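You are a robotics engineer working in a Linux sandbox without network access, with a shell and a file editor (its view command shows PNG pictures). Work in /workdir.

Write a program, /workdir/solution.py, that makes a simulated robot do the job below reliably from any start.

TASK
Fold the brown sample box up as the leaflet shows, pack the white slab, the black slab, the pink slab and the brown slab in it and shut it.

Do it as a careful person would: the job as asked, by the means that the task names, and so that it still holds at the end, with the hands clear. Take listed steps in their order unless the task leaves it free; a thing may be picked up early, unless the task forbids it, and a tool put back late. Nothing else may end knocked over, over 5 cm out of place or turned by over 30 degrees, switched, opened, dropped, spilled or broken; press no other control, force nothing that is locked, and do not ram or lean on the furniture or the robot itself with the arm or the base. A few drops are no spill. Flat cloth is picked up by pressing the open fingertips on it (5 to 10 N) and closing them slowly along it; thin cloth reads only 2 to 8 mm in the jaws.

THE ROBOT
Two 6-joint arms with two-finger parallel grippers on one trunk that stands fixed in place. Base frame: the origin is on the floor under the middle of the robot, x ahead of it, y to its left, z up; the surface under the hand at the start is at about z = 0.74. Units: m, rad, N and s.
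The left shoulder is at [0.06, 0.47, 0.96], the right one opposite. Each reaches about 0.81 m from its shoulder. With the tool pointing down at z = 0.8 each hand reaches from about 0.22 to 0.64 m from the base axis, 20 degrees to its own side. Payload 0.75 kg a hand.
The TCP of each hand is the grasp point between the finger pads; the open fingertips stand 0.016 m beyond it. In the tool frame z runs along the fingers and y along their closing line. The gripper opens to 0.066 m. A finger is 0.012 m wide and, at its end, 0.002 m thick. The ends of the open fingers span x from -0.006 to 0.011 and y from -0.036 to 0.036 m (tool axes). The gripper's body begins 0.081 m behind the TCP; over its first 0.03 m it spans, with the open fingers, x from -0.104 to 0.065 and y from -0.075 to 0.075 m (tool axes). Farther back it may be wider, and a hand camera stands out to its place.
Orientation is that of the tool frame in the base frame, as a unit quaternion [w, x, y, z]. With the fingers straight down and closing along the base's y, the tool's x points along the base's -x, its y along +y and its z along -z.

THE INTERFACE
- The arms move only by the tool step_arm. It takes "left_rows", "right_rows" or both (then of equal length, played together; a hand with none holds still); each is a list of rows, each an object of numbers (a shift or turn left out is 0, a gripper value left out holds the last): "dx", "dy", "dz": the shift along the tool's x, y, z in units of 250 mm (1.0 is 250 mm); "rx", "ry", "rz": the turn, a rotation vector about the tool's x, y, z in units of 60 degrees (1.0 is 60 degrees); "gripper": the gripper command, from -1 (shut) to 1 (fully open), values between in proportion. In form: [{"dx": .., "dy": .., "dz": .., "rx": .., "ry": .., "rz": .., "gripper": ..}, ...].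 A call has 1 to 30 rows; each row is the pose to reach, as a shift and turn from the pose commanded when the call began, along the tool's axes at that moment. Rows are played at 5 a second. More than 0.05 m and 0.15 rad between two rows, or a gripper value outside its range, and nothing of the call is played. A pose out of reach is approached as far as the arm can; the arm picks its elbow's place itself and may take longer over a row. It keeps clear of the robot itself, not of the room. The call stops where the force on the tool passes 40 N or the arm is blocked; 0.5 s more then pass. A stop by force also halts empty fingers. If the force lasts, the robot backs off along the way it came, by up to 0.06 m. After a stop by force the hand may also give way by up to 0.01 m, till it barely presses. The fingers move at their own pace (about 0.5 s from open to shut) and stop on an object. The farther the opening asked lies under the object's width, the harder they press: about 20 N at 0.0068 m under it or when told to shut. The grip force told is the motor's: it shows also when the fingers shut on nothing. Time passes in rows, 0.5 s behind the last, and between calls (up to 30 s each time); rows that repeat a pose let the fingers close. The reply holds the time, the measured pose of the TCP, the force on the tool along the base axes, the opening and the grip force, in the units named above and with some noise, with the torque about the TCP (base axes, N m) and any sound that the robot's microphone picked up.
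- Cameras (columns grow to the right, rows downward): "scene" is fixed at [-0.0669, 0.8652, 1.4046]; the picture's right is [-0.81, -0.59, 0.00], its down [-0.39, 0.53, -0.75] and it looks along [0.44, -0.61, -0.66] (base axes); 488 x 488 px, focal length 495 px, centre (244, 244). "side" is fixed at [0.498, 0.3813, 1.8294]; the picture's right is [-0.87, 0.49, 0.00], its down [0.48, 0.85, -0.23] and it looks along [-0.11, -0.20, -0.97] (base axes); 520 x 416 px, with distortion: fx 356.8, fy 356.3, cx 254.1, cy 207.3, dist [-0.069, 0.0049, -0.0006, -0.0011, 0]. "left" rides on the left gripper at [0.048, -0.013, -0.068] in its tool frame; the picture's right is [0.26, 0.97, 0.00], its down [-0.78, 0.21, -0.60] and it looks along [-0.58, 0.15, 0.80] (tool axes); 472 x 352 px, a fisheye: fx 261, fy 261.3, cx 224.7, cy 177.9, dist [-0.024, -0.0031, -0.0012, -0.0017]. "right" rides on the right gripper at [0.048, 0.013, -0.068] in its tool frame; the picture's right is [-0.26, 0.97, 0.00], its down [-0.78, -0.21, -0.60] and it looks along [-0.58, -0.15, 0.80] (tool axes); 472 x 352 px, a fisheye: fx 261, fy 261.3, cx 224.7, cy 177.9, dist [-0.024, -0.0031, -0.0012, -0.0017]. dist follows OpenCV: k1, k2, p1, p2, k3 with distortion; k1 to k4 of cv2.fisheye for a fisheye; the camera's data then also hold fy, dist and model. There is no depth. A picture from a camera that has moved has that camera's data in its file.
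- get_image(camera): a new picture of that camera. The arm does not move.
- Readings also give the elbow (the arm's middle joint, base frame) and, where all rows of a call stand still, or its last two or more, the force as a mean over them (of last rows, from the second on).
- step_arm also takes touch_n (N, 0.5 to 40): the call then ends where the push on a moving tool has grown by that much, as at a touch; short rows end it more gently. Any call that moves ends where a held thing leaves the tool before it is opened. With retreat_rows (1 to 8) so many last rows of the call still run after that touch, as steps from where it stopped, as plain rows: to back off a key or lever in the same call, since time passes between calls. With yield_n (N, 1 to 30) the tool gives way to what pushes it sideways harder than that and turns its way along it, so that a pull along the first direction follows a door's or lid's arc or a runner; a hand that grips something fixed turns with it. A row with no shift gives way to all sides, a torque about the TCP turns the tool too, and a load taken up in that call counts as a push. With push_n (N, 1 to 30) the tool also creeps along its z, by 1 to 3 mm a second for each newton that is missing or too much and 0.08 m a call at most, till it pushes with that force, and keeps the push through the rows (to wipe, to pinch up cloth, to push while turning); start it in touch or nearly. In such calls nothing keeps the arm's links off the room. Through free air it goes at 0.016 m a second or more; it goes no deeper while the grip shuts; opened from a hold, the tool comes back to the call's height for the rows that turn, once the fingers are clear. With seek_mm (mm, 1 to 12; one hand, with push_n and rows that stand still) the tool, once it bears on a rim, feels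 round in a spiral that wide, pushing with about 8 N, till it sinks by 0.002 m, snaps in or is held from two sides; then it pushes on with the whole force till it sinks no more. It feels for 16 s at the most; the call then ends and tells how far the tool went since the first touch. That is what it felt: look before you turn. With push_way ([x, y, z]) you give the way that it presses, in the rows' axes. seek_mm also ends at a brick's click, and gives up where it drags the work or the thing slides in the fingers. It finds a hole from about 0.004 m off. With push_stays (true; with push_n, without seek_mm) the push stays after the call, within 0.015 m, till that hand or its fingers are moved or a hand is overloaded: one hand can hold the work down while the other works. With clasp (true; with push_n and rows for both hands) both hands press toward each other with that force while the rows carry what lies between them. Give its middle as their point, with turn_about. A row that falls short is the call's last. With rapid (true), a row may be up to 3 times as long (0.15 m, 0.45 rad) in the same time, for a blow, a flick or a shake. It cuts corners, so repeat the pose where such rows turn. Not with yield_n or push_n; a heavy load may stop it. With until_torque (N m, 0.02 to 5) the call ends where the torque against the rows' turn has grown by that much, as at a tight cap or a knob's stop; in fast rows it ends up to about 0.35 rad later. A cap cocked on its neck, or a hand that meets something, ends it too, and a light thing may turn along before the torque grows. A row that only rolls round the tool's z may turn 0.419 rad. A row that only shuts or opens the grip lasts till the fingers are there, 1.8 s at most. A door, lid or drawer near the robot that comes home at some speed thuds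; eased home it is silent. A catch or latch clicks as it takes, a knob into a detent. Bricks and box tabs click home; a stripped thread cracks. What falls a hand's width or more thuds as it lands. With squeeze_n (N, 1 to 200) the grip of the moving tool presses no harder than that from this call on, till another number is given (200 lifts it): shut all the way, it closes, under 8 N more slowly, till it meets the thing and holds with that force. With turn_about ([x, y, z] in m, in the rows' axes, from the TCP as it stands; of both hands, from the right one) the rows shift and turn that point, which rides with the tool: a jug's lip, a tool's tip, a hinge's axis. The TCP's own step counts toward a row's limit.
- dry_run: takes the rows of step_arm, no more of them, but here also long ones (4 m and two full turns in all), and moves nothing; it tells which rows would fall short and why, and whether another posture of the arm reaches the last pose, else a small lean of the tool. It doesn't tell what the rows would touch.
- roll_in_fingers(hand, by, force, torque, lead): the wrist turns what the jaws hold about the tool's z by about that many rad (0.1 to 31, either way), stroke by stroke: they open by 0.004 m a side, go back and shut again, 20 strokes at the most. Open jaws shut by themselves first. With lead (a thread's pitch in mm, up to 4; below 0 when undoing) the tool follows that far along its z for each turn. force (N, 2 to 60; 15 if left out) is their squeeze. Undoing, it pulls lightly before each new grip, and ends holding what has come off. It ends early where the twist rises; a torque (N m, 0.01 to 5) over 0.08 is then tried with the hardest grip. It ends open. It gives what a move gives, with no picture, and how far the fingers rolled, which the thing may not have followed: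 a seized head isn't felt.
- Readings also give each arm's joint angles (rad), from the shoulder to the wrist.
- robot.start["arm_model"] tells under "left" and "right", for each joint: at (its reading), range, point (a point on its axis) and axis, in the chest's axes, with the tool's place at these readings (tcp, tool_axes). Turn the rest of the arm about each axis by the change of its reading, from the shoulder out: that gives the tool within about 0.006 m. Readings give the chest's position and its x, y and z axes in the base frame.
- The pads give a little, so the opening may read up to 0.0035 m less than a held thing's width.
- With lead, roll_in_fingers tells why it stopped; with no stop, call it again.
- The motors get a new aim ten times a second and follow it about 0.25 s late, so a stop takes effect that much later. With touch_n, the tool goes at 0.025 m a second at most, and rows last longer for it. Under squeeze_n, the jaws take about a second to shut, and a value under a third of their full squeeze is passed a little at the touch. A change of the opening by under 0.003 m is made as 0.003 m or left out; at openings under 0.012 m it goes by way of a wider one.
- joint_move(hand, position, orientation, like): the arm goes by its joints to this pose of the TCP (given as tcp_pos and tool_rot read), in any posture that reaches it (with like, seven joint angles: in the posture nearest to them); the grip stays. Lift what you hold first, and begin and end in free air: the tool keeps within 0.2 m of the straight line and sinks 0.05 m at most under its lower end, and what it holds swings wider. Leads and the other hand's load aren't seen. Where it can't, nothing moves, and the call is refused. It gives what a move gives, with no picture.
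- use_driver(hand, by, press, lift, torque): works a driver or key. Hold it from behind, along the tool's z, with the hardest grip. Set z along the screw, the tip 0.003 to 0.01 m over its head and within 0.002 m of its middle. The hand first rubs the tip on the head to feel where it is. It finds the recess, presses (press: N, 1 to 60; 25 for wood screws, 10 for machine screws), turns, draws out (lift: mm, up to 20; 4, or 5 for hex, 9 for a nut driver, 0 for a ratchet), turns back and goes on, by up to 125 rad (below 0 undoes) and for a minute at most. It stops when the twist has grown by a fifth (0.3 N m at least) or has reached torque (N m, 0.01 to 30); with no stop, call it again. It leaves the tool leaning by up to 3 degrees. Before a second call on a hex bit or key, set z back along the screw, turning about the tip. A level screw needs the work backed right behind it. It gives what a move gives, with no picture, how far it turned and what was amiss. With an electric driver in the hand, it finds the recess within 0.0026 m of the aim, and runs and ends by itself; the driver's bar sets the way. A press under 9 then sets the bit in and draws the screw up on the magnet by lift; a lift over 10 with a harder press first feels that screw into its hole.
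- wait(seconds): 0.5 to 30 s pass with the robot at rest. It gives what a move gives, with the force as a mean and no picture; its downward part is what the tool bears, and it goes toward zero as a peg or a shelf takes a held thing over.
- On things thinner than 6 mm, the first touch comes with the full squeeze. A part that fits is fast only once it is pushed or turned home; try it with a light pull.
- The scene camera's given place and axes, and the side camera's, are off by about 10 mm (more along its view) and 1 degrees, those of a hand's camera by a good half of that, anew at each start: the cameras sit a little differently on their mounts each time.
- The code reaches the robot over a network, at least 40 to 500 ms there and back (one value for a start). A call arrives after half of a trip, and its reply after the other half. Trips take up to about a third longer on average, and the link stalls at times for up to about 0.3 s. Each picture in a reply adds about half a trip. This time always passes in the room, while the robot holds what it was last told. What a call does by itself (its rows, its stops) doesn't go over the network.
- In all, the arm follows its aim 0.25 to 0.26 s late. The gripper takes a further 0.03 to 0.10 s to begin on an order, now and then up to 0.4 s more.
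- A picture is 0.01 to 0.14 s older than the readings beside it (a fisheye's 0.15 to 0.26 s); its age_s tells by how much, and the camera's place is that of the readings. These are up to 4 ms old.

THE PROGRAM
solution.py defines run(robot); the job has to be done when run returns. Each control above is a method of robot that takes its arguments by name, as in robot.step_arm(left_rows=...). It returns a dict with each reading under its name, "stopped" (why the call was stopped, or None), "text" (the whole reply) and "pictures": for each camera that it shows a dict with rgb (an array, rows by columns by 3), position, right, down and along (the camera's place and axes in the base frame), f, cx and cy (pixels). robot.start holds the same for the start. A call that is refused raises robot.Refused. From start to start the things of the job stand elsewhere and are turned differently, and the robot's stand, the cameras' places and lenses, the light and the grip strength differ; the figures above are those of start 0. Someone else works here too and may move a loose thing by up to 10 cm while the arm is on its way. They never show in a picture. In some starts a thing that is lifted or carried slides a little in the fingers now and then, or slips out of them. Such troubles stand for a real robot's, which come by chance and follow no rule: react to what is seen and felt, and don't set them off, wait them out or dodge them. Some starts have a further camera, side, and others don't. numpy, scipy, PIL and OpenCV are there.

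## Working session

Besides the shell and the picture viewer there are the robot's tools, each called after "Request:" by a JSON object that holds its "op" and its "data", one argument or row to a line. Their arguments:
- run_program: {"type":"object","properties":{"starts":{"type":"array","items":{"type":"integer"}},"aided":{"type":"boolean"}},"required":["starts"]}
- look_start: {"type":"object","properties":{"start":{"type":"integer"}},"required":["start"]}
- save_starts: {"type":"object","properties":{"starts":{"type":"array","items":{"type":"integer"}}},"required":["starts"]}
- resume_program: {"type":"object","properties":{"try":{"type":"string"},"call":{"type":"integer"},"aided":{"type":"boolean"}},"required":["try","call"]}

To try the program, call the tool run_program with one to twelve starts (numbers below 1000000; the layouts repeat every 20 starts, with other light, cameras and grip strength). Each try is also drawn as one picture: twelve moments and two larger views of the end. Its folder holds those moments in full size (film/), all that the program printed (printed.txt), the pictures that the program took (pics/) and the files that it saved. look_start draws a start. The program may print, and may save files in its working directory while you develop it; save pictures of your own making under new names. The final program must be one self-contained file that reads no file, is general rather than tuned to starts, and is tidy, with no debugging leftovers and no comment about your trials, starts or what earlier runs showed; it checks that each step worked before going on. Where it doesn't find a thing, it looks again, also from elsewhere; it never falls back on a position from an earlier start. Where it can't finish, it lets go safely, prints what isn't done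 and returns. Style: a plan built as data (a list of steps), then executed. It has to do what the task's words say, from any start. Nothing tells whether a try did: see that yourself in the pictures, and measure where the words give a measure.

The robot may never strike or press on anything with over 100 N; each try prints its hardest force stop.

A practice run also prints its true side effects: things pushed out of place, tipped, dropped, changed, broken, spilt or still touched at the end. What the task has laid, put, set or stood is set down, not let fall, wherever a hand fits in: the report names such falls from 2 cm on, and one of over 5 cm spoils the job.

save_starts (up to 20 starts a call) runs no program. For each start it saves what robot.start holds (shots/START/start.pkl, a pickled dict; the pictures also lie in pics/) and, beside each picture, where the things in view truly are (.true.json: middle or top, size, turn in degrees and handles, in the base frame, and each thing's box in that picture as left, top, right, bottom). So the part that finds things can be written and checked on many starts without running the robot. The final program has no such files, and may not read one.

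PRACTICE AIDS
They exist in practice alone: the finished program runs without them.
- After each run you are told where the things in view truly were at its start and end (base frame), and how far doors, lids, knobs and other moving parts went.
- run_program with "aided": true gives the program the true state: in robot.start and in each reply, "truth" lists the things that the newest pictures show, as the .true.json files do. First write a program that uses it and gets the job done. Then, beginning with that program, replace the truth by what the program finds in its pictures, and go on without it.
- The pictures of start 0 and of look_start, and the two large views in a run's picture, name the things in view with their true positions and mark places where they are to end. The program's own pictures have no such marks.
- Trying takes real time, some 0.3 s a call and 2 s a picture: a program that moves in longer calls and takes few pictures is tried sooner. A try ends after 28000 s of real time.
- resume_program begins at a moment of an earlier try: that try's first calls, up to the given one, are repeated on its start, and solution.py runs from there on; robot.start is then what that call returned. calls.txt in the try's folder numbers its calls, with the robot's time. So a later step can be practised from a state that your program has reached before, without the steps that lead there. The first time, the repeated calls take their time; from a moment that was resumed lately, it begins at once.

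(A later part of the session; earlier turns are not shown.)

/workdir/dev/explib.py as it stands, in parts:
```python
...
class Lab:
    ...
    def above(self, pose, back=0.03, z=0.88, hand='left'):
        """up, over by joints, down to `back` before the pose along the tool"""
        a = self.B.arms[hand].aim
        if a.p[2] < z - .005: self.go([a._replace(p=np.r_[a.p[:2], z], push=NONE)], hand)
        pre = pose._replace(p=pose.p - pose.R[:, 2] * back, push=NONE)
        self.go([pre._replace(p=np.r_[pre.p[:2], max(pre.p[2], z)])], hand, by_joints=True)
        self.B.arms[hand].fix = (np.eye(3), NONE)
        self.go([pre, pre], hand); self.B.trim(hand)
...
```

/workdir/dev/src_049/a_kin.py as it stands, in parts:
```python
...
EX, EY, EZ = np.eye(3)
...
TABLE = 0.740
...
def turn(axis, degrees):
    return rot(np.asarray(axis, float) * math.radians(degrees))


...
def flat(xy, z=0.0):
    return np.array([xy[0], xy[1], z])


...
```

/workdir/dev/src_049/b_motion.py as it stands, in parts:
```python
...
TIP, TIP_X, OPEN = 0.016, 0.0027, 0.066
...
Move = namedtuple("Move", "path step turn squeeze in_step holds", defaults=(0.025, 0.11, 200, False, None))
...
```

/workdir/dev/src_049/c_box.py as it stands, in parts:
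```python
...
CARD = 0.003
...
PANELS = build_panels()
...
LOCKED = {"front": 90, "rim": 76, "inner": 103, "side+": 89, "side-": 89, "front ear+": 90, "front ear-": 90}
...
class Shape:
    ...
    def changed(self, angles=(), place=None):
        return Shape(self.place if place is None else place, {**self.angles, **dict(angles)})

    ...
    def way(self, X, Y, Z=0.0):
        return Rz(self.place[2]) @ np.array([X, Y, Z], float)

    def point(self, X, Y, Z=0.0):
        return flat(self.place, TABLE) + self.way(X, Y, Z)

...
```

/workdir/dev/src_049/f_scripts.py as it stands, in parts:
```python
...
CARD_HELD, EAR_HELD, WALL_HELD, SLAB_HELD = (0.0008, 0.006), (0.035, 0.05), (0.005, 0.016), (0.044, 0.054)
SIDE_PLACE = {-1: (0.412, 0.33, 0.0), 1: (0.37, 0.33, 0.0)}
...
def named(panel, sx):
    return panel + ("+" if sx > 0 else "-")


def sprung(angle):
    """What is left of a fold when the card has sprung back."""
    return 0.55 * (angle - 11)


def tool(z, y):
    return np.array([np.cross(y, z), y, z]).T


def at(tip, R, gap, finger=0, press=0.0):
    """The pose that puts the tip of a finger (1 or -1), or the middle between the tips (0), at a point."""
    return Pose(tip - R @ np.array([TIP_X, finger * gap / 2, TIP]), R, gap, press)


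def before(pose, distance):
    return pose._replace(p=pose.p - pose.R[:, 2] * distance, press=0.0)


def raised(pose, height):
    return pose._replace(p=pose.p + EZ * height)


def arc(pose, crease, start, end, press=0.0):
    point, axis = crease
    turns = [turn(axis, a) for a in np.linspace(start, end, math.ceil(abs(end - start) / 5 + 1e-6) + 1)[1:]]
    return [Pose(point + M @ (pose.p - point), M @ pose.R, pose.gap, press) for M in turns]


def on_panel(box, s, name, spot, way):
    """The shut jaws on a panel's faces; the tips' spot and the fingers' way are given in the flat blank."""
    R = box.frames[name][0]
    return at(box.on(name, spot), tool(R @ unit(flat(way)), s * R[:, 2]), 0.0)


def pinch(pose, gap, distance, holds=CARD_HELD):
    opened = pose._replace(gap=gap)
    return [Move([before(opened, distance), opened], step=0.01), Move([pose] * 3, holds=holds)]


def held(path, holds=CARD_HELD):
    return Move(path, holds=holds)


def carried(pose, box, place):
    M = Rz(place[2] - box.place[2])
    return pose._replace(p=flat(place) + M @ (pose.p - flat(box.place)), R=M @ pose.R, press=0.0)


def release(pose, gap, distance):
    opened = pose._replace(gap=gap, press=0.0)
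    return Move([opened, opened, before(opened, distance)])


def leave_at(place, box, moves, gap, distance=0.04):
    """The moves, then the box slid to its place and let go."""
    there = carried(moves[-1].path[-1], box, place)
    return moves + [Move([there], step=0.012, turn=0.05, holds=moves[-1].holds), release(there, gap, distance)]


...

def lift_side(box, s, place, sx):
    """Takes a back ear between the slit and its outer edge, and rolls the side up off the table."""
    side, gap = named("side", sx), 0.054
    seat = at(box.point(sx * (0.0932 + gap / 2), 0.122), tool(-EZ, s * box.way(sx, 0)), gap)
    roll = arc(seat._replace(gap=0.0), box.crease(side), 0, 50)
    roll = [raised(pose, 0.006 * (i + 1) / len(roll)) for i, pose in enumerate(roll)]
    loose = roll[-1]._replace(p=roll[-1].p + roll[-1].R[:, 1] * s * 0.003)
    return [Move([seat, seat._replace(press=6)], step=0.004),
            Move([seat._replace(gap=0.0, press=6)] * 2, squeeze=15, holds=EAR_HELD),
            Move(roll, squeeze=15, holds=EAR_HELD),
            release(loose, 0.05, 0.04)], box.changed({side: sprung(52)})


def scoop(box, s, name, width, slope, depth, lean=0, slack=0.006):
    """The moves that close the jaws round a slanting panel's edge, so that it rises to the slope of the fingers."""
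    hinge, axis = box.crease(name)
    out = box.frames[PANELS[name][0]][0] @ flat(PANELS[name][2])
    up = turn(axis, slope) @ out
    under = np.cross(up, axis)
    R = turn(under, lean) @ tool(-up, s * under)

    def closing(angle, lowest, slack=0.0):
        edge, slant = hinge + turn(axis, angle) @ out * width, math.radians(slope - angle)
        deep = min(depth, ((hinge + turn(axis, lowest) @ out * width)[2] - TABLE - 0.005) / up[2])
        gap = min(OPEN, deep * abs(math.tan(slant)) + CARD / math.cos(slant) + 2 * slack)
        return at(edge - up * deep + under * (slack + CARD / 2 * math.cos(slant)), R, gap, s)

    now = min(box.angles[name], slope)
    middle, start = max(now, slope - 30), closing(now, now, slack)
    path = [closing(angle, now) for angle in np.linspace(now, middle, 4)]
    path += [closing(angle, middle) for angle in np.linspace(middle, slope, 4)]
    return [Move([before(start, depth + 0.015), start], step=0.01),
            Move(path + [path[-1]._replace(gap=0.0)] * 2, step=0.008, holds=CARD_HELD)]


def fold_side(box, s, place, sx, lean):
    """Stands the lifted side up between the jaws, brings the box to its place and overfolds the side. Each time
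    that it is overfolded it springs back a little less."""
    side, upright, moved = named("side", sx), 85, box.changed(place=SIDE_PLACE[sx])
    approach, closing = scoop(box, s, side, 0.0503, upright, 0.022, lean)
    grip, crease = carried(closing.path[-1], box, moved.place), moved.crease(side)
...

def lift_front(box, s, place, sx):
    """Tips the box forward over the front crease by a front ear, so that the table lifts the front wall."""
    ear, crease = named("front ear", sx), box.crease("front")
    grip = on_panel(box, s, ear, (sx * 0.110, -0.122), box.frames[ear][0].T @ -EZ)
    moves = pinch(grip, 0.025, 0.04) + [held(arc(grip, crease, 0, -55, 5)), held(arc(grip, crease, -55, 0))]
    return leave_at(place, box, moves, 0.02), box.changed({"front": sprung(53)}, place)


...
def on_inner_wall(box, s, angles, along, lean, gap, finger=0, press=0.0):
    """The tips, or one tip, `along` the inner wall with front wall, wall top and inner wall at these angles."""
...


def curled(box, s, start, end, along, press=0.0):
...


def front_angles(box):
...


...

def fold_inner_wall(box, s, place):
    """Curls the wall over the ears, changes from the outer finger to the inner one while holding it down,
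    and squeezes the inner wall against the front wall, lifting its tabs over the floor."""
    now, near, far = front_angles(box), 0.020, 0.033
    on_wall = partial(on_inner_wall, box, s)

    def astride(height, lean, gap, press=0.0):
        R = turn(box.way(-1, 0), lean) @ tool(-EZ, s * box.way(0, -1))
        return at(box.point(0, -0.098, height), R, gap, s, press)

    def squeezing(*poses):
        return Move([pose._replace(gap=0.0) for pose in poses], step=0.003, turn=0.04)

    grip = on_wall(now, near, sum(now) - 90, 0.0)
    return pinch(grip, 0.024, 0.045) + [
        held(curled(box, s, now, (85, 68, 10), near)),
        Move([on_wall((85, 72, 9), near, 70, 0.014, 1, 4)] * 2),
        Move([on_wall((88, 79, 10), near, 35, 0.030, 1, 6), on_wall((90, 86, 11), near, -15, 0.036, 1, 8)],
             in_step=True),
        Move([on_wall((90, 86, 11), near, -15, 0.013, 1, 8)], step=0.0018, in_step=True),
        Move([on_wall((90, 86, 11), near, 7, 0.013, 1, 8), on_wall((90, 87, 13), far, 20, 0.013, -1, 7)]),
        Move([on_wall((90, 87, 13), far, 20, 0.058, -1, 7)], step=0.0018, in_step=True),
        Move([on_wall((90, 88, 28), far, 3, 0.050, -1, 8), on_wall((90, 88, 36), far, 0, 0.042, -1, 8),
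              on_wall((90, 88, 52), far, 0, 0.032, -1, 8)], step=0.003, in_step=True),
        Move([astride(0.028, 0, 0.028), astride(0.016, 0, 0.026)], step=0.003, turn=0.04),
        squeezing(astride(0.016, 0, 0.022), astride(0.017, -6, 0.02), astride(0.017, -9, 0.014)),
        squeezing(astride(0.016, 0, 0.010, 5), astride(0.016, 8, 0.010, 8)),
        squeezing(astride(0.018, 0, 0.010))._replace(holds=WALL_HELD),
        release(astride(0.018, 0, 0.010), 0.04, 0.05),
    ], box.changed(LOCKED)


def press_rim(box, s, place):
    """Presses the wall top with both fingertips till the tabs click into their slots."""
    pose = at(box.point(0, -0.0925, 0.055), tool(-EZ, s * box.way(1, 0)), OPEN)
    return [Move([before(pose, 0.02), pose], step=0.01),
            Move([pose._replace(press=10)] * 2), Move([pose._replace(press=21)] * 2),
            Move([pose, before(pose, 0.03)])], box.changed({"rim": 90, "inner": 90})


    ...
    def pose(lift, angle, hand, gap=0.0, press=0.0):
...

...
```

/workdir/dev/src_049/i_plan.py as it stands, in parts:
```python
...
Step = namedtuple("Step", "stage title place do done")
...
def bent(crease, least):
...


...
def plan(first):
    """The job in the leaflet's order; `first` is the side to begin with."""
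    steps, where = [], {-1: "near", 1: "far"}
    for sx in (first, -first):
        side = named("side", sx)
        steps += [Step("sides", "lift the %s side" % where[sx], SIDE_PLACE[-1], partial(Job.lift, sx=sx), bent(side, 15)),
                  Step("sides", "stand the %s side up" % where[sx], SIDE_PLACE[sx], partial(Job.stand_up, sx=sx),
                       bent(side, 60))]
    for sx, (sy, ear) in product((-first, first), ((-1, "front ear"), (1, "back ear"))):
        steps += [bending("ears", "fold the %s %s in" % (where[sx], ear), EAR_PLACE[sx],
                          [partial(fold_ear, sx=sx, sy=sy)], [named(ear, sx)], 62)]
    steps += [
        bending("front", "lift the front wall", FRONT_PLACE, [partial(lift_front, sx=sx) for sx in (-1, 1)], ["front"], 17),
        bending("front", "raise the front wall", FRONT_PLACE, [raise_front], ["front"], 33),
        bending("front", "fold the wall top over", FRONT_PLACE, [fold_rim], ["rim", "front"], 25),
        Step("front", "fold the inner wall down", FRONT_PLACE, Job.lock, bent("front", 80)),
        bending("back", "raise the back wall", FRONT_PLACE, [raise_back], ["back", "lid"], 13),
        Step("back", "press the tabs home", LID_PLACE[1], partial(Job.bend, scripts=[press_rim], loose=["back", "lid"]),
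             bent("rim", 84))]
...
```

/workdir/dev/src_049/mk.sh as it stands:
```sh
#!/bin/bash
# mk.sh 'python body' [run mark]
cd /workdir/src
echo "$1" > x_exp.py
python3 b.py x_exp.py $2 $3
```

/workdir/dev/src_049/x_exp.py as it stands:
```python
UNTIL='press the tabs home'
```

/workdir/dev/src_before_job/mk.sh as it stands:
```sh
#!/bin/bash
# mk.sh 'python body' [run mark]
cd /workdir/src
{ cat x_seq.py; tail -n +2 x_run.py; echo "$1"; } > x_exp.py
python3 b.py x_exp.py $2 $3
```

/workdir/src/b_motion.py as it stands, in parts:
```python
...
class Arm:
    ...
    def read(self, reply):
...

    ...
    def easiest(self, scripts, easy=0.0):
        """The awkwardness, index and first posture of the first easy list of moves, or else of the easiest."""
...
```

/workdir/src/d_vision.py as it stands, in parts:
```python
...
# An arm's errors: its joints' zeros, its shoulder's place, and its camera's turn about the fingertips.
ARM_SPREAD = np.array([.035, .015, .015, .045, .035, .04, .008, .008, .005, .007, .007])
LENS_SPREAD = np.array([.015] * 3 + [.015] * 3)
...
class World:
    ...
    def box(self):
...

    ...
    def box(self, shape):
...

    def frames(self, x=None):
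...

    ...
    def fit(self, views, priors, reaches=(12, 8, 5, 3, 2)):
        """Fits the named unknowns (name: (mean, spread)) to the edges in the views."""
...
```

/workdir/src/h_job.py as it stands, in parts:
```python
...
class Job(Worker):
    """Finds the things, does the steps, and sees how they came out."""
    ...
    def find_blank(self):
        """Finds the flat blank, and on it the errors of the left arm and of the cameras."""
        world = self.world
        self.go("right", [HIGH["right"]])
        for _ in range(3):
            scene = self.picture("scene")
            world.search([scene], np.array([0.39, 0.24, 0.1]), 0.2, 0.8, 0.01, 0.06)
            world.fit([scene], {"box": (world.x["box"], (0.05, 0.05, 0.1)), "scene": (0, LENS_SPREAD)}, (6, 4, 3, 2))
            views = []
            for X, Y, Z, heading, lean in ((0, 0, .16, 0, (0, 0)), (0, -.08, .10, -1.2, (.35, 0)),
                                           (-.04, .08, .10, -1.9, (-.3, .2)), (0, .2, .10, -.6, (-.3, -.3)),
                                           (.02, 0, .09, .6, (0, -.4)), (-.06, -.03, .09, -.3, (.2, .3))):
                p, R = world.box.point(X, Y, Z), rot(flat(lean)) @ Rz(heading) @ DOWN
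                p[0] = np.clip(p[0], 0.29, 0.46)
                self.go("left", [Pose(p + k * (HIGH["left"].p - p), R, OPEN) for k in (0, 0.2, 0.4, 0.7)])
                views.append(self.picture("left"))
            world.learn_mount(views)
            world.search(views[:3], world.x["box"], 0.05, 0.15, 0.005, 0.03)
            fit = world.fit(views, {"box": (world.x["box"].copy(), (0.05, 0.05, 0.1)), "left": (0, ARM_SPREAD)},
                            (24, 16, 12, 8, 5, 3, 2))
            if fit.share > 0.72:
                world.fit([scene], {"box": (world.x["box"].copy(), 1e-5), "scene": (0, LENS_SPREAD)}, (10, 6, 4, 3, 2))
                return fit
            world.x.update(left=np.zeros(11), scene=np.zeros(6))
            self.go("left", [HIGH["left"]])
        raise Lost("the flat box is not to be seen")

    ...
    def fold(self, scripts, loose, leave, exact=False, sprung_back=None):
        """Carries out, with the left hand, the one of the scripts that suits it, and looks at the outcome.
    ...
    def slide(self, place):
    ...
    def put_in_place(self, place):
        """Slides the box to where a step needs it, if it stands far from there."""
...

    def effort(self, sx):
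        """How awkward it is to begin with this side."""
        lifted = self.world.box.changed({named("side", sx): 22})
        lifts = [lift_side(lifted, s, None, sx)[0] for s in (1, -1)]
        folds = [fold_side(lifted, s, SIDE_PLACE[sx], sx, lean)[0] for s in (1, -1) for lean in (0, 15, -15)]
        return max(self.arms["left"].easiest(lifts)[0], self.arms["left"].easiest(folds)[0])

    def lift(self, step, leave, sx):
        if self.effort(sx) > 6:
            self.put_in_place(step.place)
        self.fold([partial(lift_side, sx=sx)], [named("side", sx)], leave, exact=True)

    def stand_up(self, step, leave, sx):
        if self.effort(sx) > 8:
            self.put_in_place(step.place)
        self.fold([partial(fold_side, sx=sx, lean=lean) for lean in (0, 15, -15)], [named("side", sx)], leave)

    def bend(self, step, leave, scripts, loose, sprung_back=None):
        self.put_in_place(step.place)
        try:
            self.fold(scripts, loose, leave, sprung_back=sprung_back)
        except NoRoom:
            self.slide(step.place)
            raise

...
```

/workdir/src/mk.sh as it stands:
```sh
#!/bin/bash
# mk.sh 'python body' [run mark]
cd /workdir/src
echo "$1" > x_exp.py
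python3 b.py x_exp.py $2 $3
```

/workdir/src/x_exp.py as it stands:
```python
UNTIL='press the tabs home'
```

```bash
cd /workdir/src; python3 - <<'EOF'
def sub(f,a,b,n=1):
    s=open(f).read(); assert s.count(a)>=1,(f,a); open(f,'w').write(s.replace(a,b) if n==0 else s.replace(a,b,n))
def block(f,start,end,new):
    s=open(f).read(); a=s.index(start); b=s.index(end,a); open(f,'w').write(s[:a]+new+s[b:])
sub('d_vision.py',".005, .007, .007])",".005, .01, .01])")
f='f_scripts.py'
block(f,'def lift_side','def lift_front','''def lift_side(box, s, place, sx):
    """Takes a back ear between the slit and its outer edge, and rolls the side up off the table."""
    side, gap = named("side", sx), 0.054
    seat = at(box.point(sx * (0.0932 + gap / 2), 0.122), turn(box.way(0, sx), 0.5) @ tool(-EZ, s * box.way(sx, 0)), gap)
    roll = arc(seat._replace(gap=0.0), box.crease(side), 0, 52)
    roll = [raised(pose, 0.006 * (i + 1) / len(roll)) for i, pose in enumerate(roll)]
    loose = roll[-1]._replace(p=roll[-1].p + roll[-1].R[:, 1] * s * 0.003)
    return [Move([seat, seat._replace(press=6)], step=0.004),
            Move([seat._replace(gap=0.0, press=6)] * 2, squeeze=22, holds=EAR_HELD),
            Move(roll, squeeze=22, holds=EAR_HELD),
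            release(loose, 0.05, 0.04)], box.changed({side: sprung(50)})


def scoop(box, s, name, width, slope, depth, lean=0, slack=0.006, holds=CARD_HELD):
    """The moves that close the jaws round a slanting panel's edge, so that it rises to the slope of the fingers."""
    hinge, axis = box.crease(name)
    out = box.frames[PANELS[name][0]][0] @ flat(PANELS[name][2])
    up = turn(axis, slope) @ out
    under = np.cross(up, axis)
    R, now = turn(under, lean) @ tool(-up, s * under), min(box.angles[name], slope)
    deep = min(depth, ((hinge + turn(axis, now) @ out * width)[2] - TABLE - 0.004) / up[2])

    def closing(angle, slack=0.0):
        edge, slant = hinge + turn(axis, angle) @ out * width, math.radians(slope - angle)
        gap = min(OPEN, deep * abs(math.tan(slant)) + CARD / math.cos(slant) + 2 * slack)
        return at(edge - up * deep + under * (slack + CARD / 2 * math.cos(slant)), R, gap, s)

    start, path = closing(now, slack), [closing(angle) for angle in np.linspace(now, slope, 7)]
    return [Move([before(start, deep + 0.015), start], step=0.01),
            Move(path + [path[-1]._replace(gap=0.0)] * 2, step=0.008, holds=holds)]


def raise_side(box, s, place, sx, lean):
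    """Takes the lifted side by its very edge, and folds it so far that the jaws can get a deeper hold."""
    side, upright, edge_held = named("side", sx), 85, (CARD_HELD[0], 0.016)
    moves = scoop(box, s, side, 0.0503, upright, 0.016, lean, holds=edge_held)
    grip, crease = moves[-1].path[-1], box.crease(side)
    moves += [held(arc(grip, crease, 0, 115 - upright) + arc(grip, crease, 115 - upright, 68 - upright), edge_held)]
    return moves + [release(moves[-1].path[-1], 0.036, 0.03)], box.changed({side: 45})


def fold_side(box, s, place, sx, lean):
    """Brings the box to its place and overfolds the side; it springs back a little less each time."""
    side, upright, moved = named("side", sx), 85, box.changed(place=SIDE_PLACE[sx])
    moves = scoop(box, s, side, 0.0503, upright, 0.023, lean)
    grip, crease = carried(moves[-1].path[-1], box, moved.place), moved.crease(side)
    cycle = arc(grip, crease, 78 - upright, 143 - upright, 3) + arc(grip, crease, 143 - upright, 78 - upright)
    moves += [Move([grip], step=0.012, turn=0.05, holds=CARD_HELD)] + [held(cycle)] * 4
    return leave_at(place, moved, moves, 0.03), box.changed({side: 78}, place)


def fold_ear(box, s, place, sx, sy):
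    ear, most = named("back ear" if sy > 0 else "front ear", sx), 163
    grip, crease, now = on_panel(box, s, ear, (sx * 0.125, sy * 0.138), (-sx, 0)), box.crease(ear), box.angles[ear]
    moves = pinch(grip, 0.025, 0.03) + [held(arc(grip, crease, 0, most - now)),
                                        held(arc(grip, crease, most - now, sprung(most) + 6 - now))]
    return leave_at(place, box, moves, 0.02), box.changed({ear: sprung(most)}, place)


''')
sub(f,"(sx * 0.110, -0.122), box.frames","(sx * 0.112, -0.116), box.frames")
sub(f,"held(arc(grip, crease, 0, -55, 5)), held(arc(grip, crease, -55, 0))","held(arc(grip, crease, 0, -56, 4)), held(arc(grip, crease, -56, 0))")
block(f,'def fold_inner_wall','def press_rim','''def fold_inner_wall(box, s, place):
    """Dragging the box by its inner wall stands the front wall up against the ears, so that the wall top comes
    down on them from above. The hand then changes from the outer finger to the inner one while it holds the wall
    down, and squeezes it against the front wall, leaning so that the tabs can drop into their slots."""
    now, near, far = front_angles(box), 0.020, 0.033
    dragged = [box.changed(place=[*box.point(0, Y)[:2], box.place[2]]) for Y in (0, 0.014, 0.022)]
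    on_wall = partial(on_inner_wall, dragged[-1], s)

    def astride(height, lean, gap, press=0.0):
        R = turn(box.way(-1, 0), lean) @ tool(-EZ, s * box.way(0, -1))
        return at(dragged[-1].point(0, -0.098, height), R, gap, s, press)

    def squeezing(*poses):
        return Move([pose._replace(gap=0.0) for pose in poses], step=0.003, turn=0.04)

    def gripping(shape, angles, press):
        return on_inner_wall(shape, s, angles, near, sum(angles) - 90, 0.0, 0, press)

    return pinch(gripping(box, now, 0), 0.024, 0.045) + [
        held(curled(box, s, now, (72, 64, 6), near)),
        Move([gripping(box, (80, 60, 2), 10), gripping(dragged[1], (92, 48, -3), 13)], step=0.003, holds=CARD_HELD),
        Move([gripping(dragged[2], (92, 68, 3), 10)], step=0.003, holds=CARD_HELD),
        Move([on_wall((88, 71, 7), near, 70, 0.014, 1, 6)] * 2),
        Move([on_wall((89, 79, 10), near, 35, 0.030, 1, 7), on_wall((90, 86, 11), near, -15, 0.036, 1, 8)],
             in_step=True),
        Move([on_wall((90, 86, 11), near, -15, 0.013, 1, 8)], step=0.0018, in_step=True),
        Move([on_wall((90, 86, 11), near, 7, 0.013, 1, 8), on_wall((90, 87, 13), far, 20, 0.013, -1, 7)]),
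        Move([on_wall((90, 87, 13), far, 20, 0.058, -1, 7)], step=0.0018, in_step=True),
        Move([on_wall((90, 88, 28), far, 3, 0.050, -1, 8), on_wall((90, 88, 36), far, 0, 0.042, -1, 8),
              on_wall((90, 88, 52), far, 0, 0.032, -1, 8)], step=0.003, in_step=True),
        Move([astride(0.028, 0, 0.028), astride(0.016, 0, 0.026)], step=0.003, turn=0.04),
        squeezing(astride(0.016, 0, 0.022), astride(0.017, -6, 0.02), astride(0.017, -9, 0.014)),
        squeezing(astride(0.016, 0, 0.010, 5), astride(0.015, 10, 0.010, 10)),
        Move([astride(0.011, 10, 0.021, 6)] * 2, step=0.001),
        release(astride(0.012, 10, 0.021), 0.04, 0.05),
    ], dragged[-1].changed(LOCKED)


''')
f='h_job.py'
block(f,'    def effort','    def bend','''    def effort(self, sx):
        """How awkward it is to begin with this side."""
        lifted = self.world.box.changed({named("side", sx): 22})
        lifts = [lift_side(lifted, s, None, sx)[0] for s in (1, -1)]
        folds = [raise_side(lifted, s, None, sx, lean)[0] for s in (1, -1) for lean in (0, 15, -15)]
        return max(self.arms["left"].easiest(lifts)[0], self.arms["left"].easiest(folds)[0])

    def lift(self, step, leave, sx):
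        if self.effort(sx) > 6:
            self.put_in_place(step.place)
        self.fold([partial(lift_side, sx=sx)], [named("side", sx)], leave, exact=True)

    def stand_up(self, step, leave, sx, script):
        try:
            self.fold([partial(script, sx=sx, lean=lean) for lean in (0, 15, -15)], [named("side", sx)], leave)
        except NoRoom:
            self.slide(step.place)
            raise

''')
sub(f,"if fit.share > 0.72:","if fit.share > 0.8:")
f='i_plan.py'
block(f,'        steps += [Step("sides", "lift','    for sx, (sy, ear)','''        steps += [Step("sides", "lift the %s side" % where[sx], SIDE_PLACE[-1], partial(Job.lift, sx=sx),
                       bent(side, 14))]
        steps += [Step("sides", "%s the %s side up" % (verb, where[sx]), SIDE_PLACE[sx],
                       partial(Job.stand_up, sx=sx, script=script), bent(side, least))
                  for verb, script, least in (("bend", raise_side, 31), ("fold", fold_side, 68))]
''')
EOF
time python3 t_job.py 0 1 2 3 4 5 6 7 8 9 10 11 12 13 14 15 16 17 18 19
```

```text
Trouble at 'bend the near side up': the left hand has no room to work there
Trouble at 'bend the near side up': the left hand has no room to work there
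Trouble at 'bend the near side up': the left hand has no room to work there
Trouble at 'bend the near side up': the left hand has no room to work there
Trouble at 'bend the near side up': the left hand has no room to work there
Trouble at 'bend the near side up': the left hand has no room to work there
(0, 'ok', 2531, 5)
(1, 'ok', 2511, 5)
(2, 'ok', 2274, 5)
(3, 'ok', 2476, 5)
(4, 'ok', 2567, 5)
(5, 'ok', 2473, 5)
(6, 'ok', 2541, 5)
(7, 'ok', 2574, 5)
(8, 'ok', 2530, 5)
(9, 'ok', 2407, 5)
(10, 'ok', 2562, 5)
(11, 'ok', 2529, 5)
(12, 'ok', 2539, 5)
(13, 'ok', 2488, 5)
(14, 'ok', 2545, 5)
(15, 'ok', 2524, 5)
(16, 'ok', 2618, 5)
(17, 'ok', 2560, 5)
(18, 'ok', 2345, 5)
(19, 'ok', 2638, 5)
real	0m56.504s
user	1m42.365s
sys	0m0.068s
```

```bash
cd /workdir; ls; ls src; wc -l src/*.py; cat mk.sh
```

```text
__pycache__
dev
pics
runs
shots
solution.py
src
start0
a_kin.py
b.py
b_motion.py
body_close.txt
body_x.txt
c_box.py
d_vision.py
dev.py
f_scripts.py
g_work.py
h_job.py
i_plan.py
lib.py
mk.sh
t_all.py
t_bundle.py
t_bundle2.py
t_cal.py
t_col.py
t_dry.py
t_first.py
t_job.py
t_joint.py
t_joint2.py
t_jump.py
t_p2.py
t_pick.py
t_place.py
t_shut.py
t_slab.py
t_stand.py
t_sur.py
x_exp.py
x_run.py
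x_seq.py
   138 src/a_kin.py
    12 src/b.py
   231 src/b_motion.py
   160 src/c_box.py
   326 src/d_vision.py
   121 src/dev.py
   341 src/f_scripts.py
   127 src/g_work.py
   263 src/h_job.py
    80 src/i_plan.py
    15 src/lib.py
    25 src/t_all.py
    27 src/t_bundle.py
    45 src/t_bundle2.py
    42 src/t_cal.py
    12 src/t_col.py
     9 src/t_dry.py
     6 src/t_first.py
    18 src/t_job.py
    24 src/t_joint.py
    12 src/t_joint2.py
     8 src/t_jump.py
     5 src/t_p2.py
    20 src/t_pick.py
    15 src/t_place.py
    11 src/t_shut.py
    18 src/t_slab.py
    18 src/t_stand.py
    25 src/t_sur.py
     1 src/x_exp.py
    50 src/x_run.py
    12 src/x_seq.py
  2217 totalcat: mk.sh: No such file or directory
```

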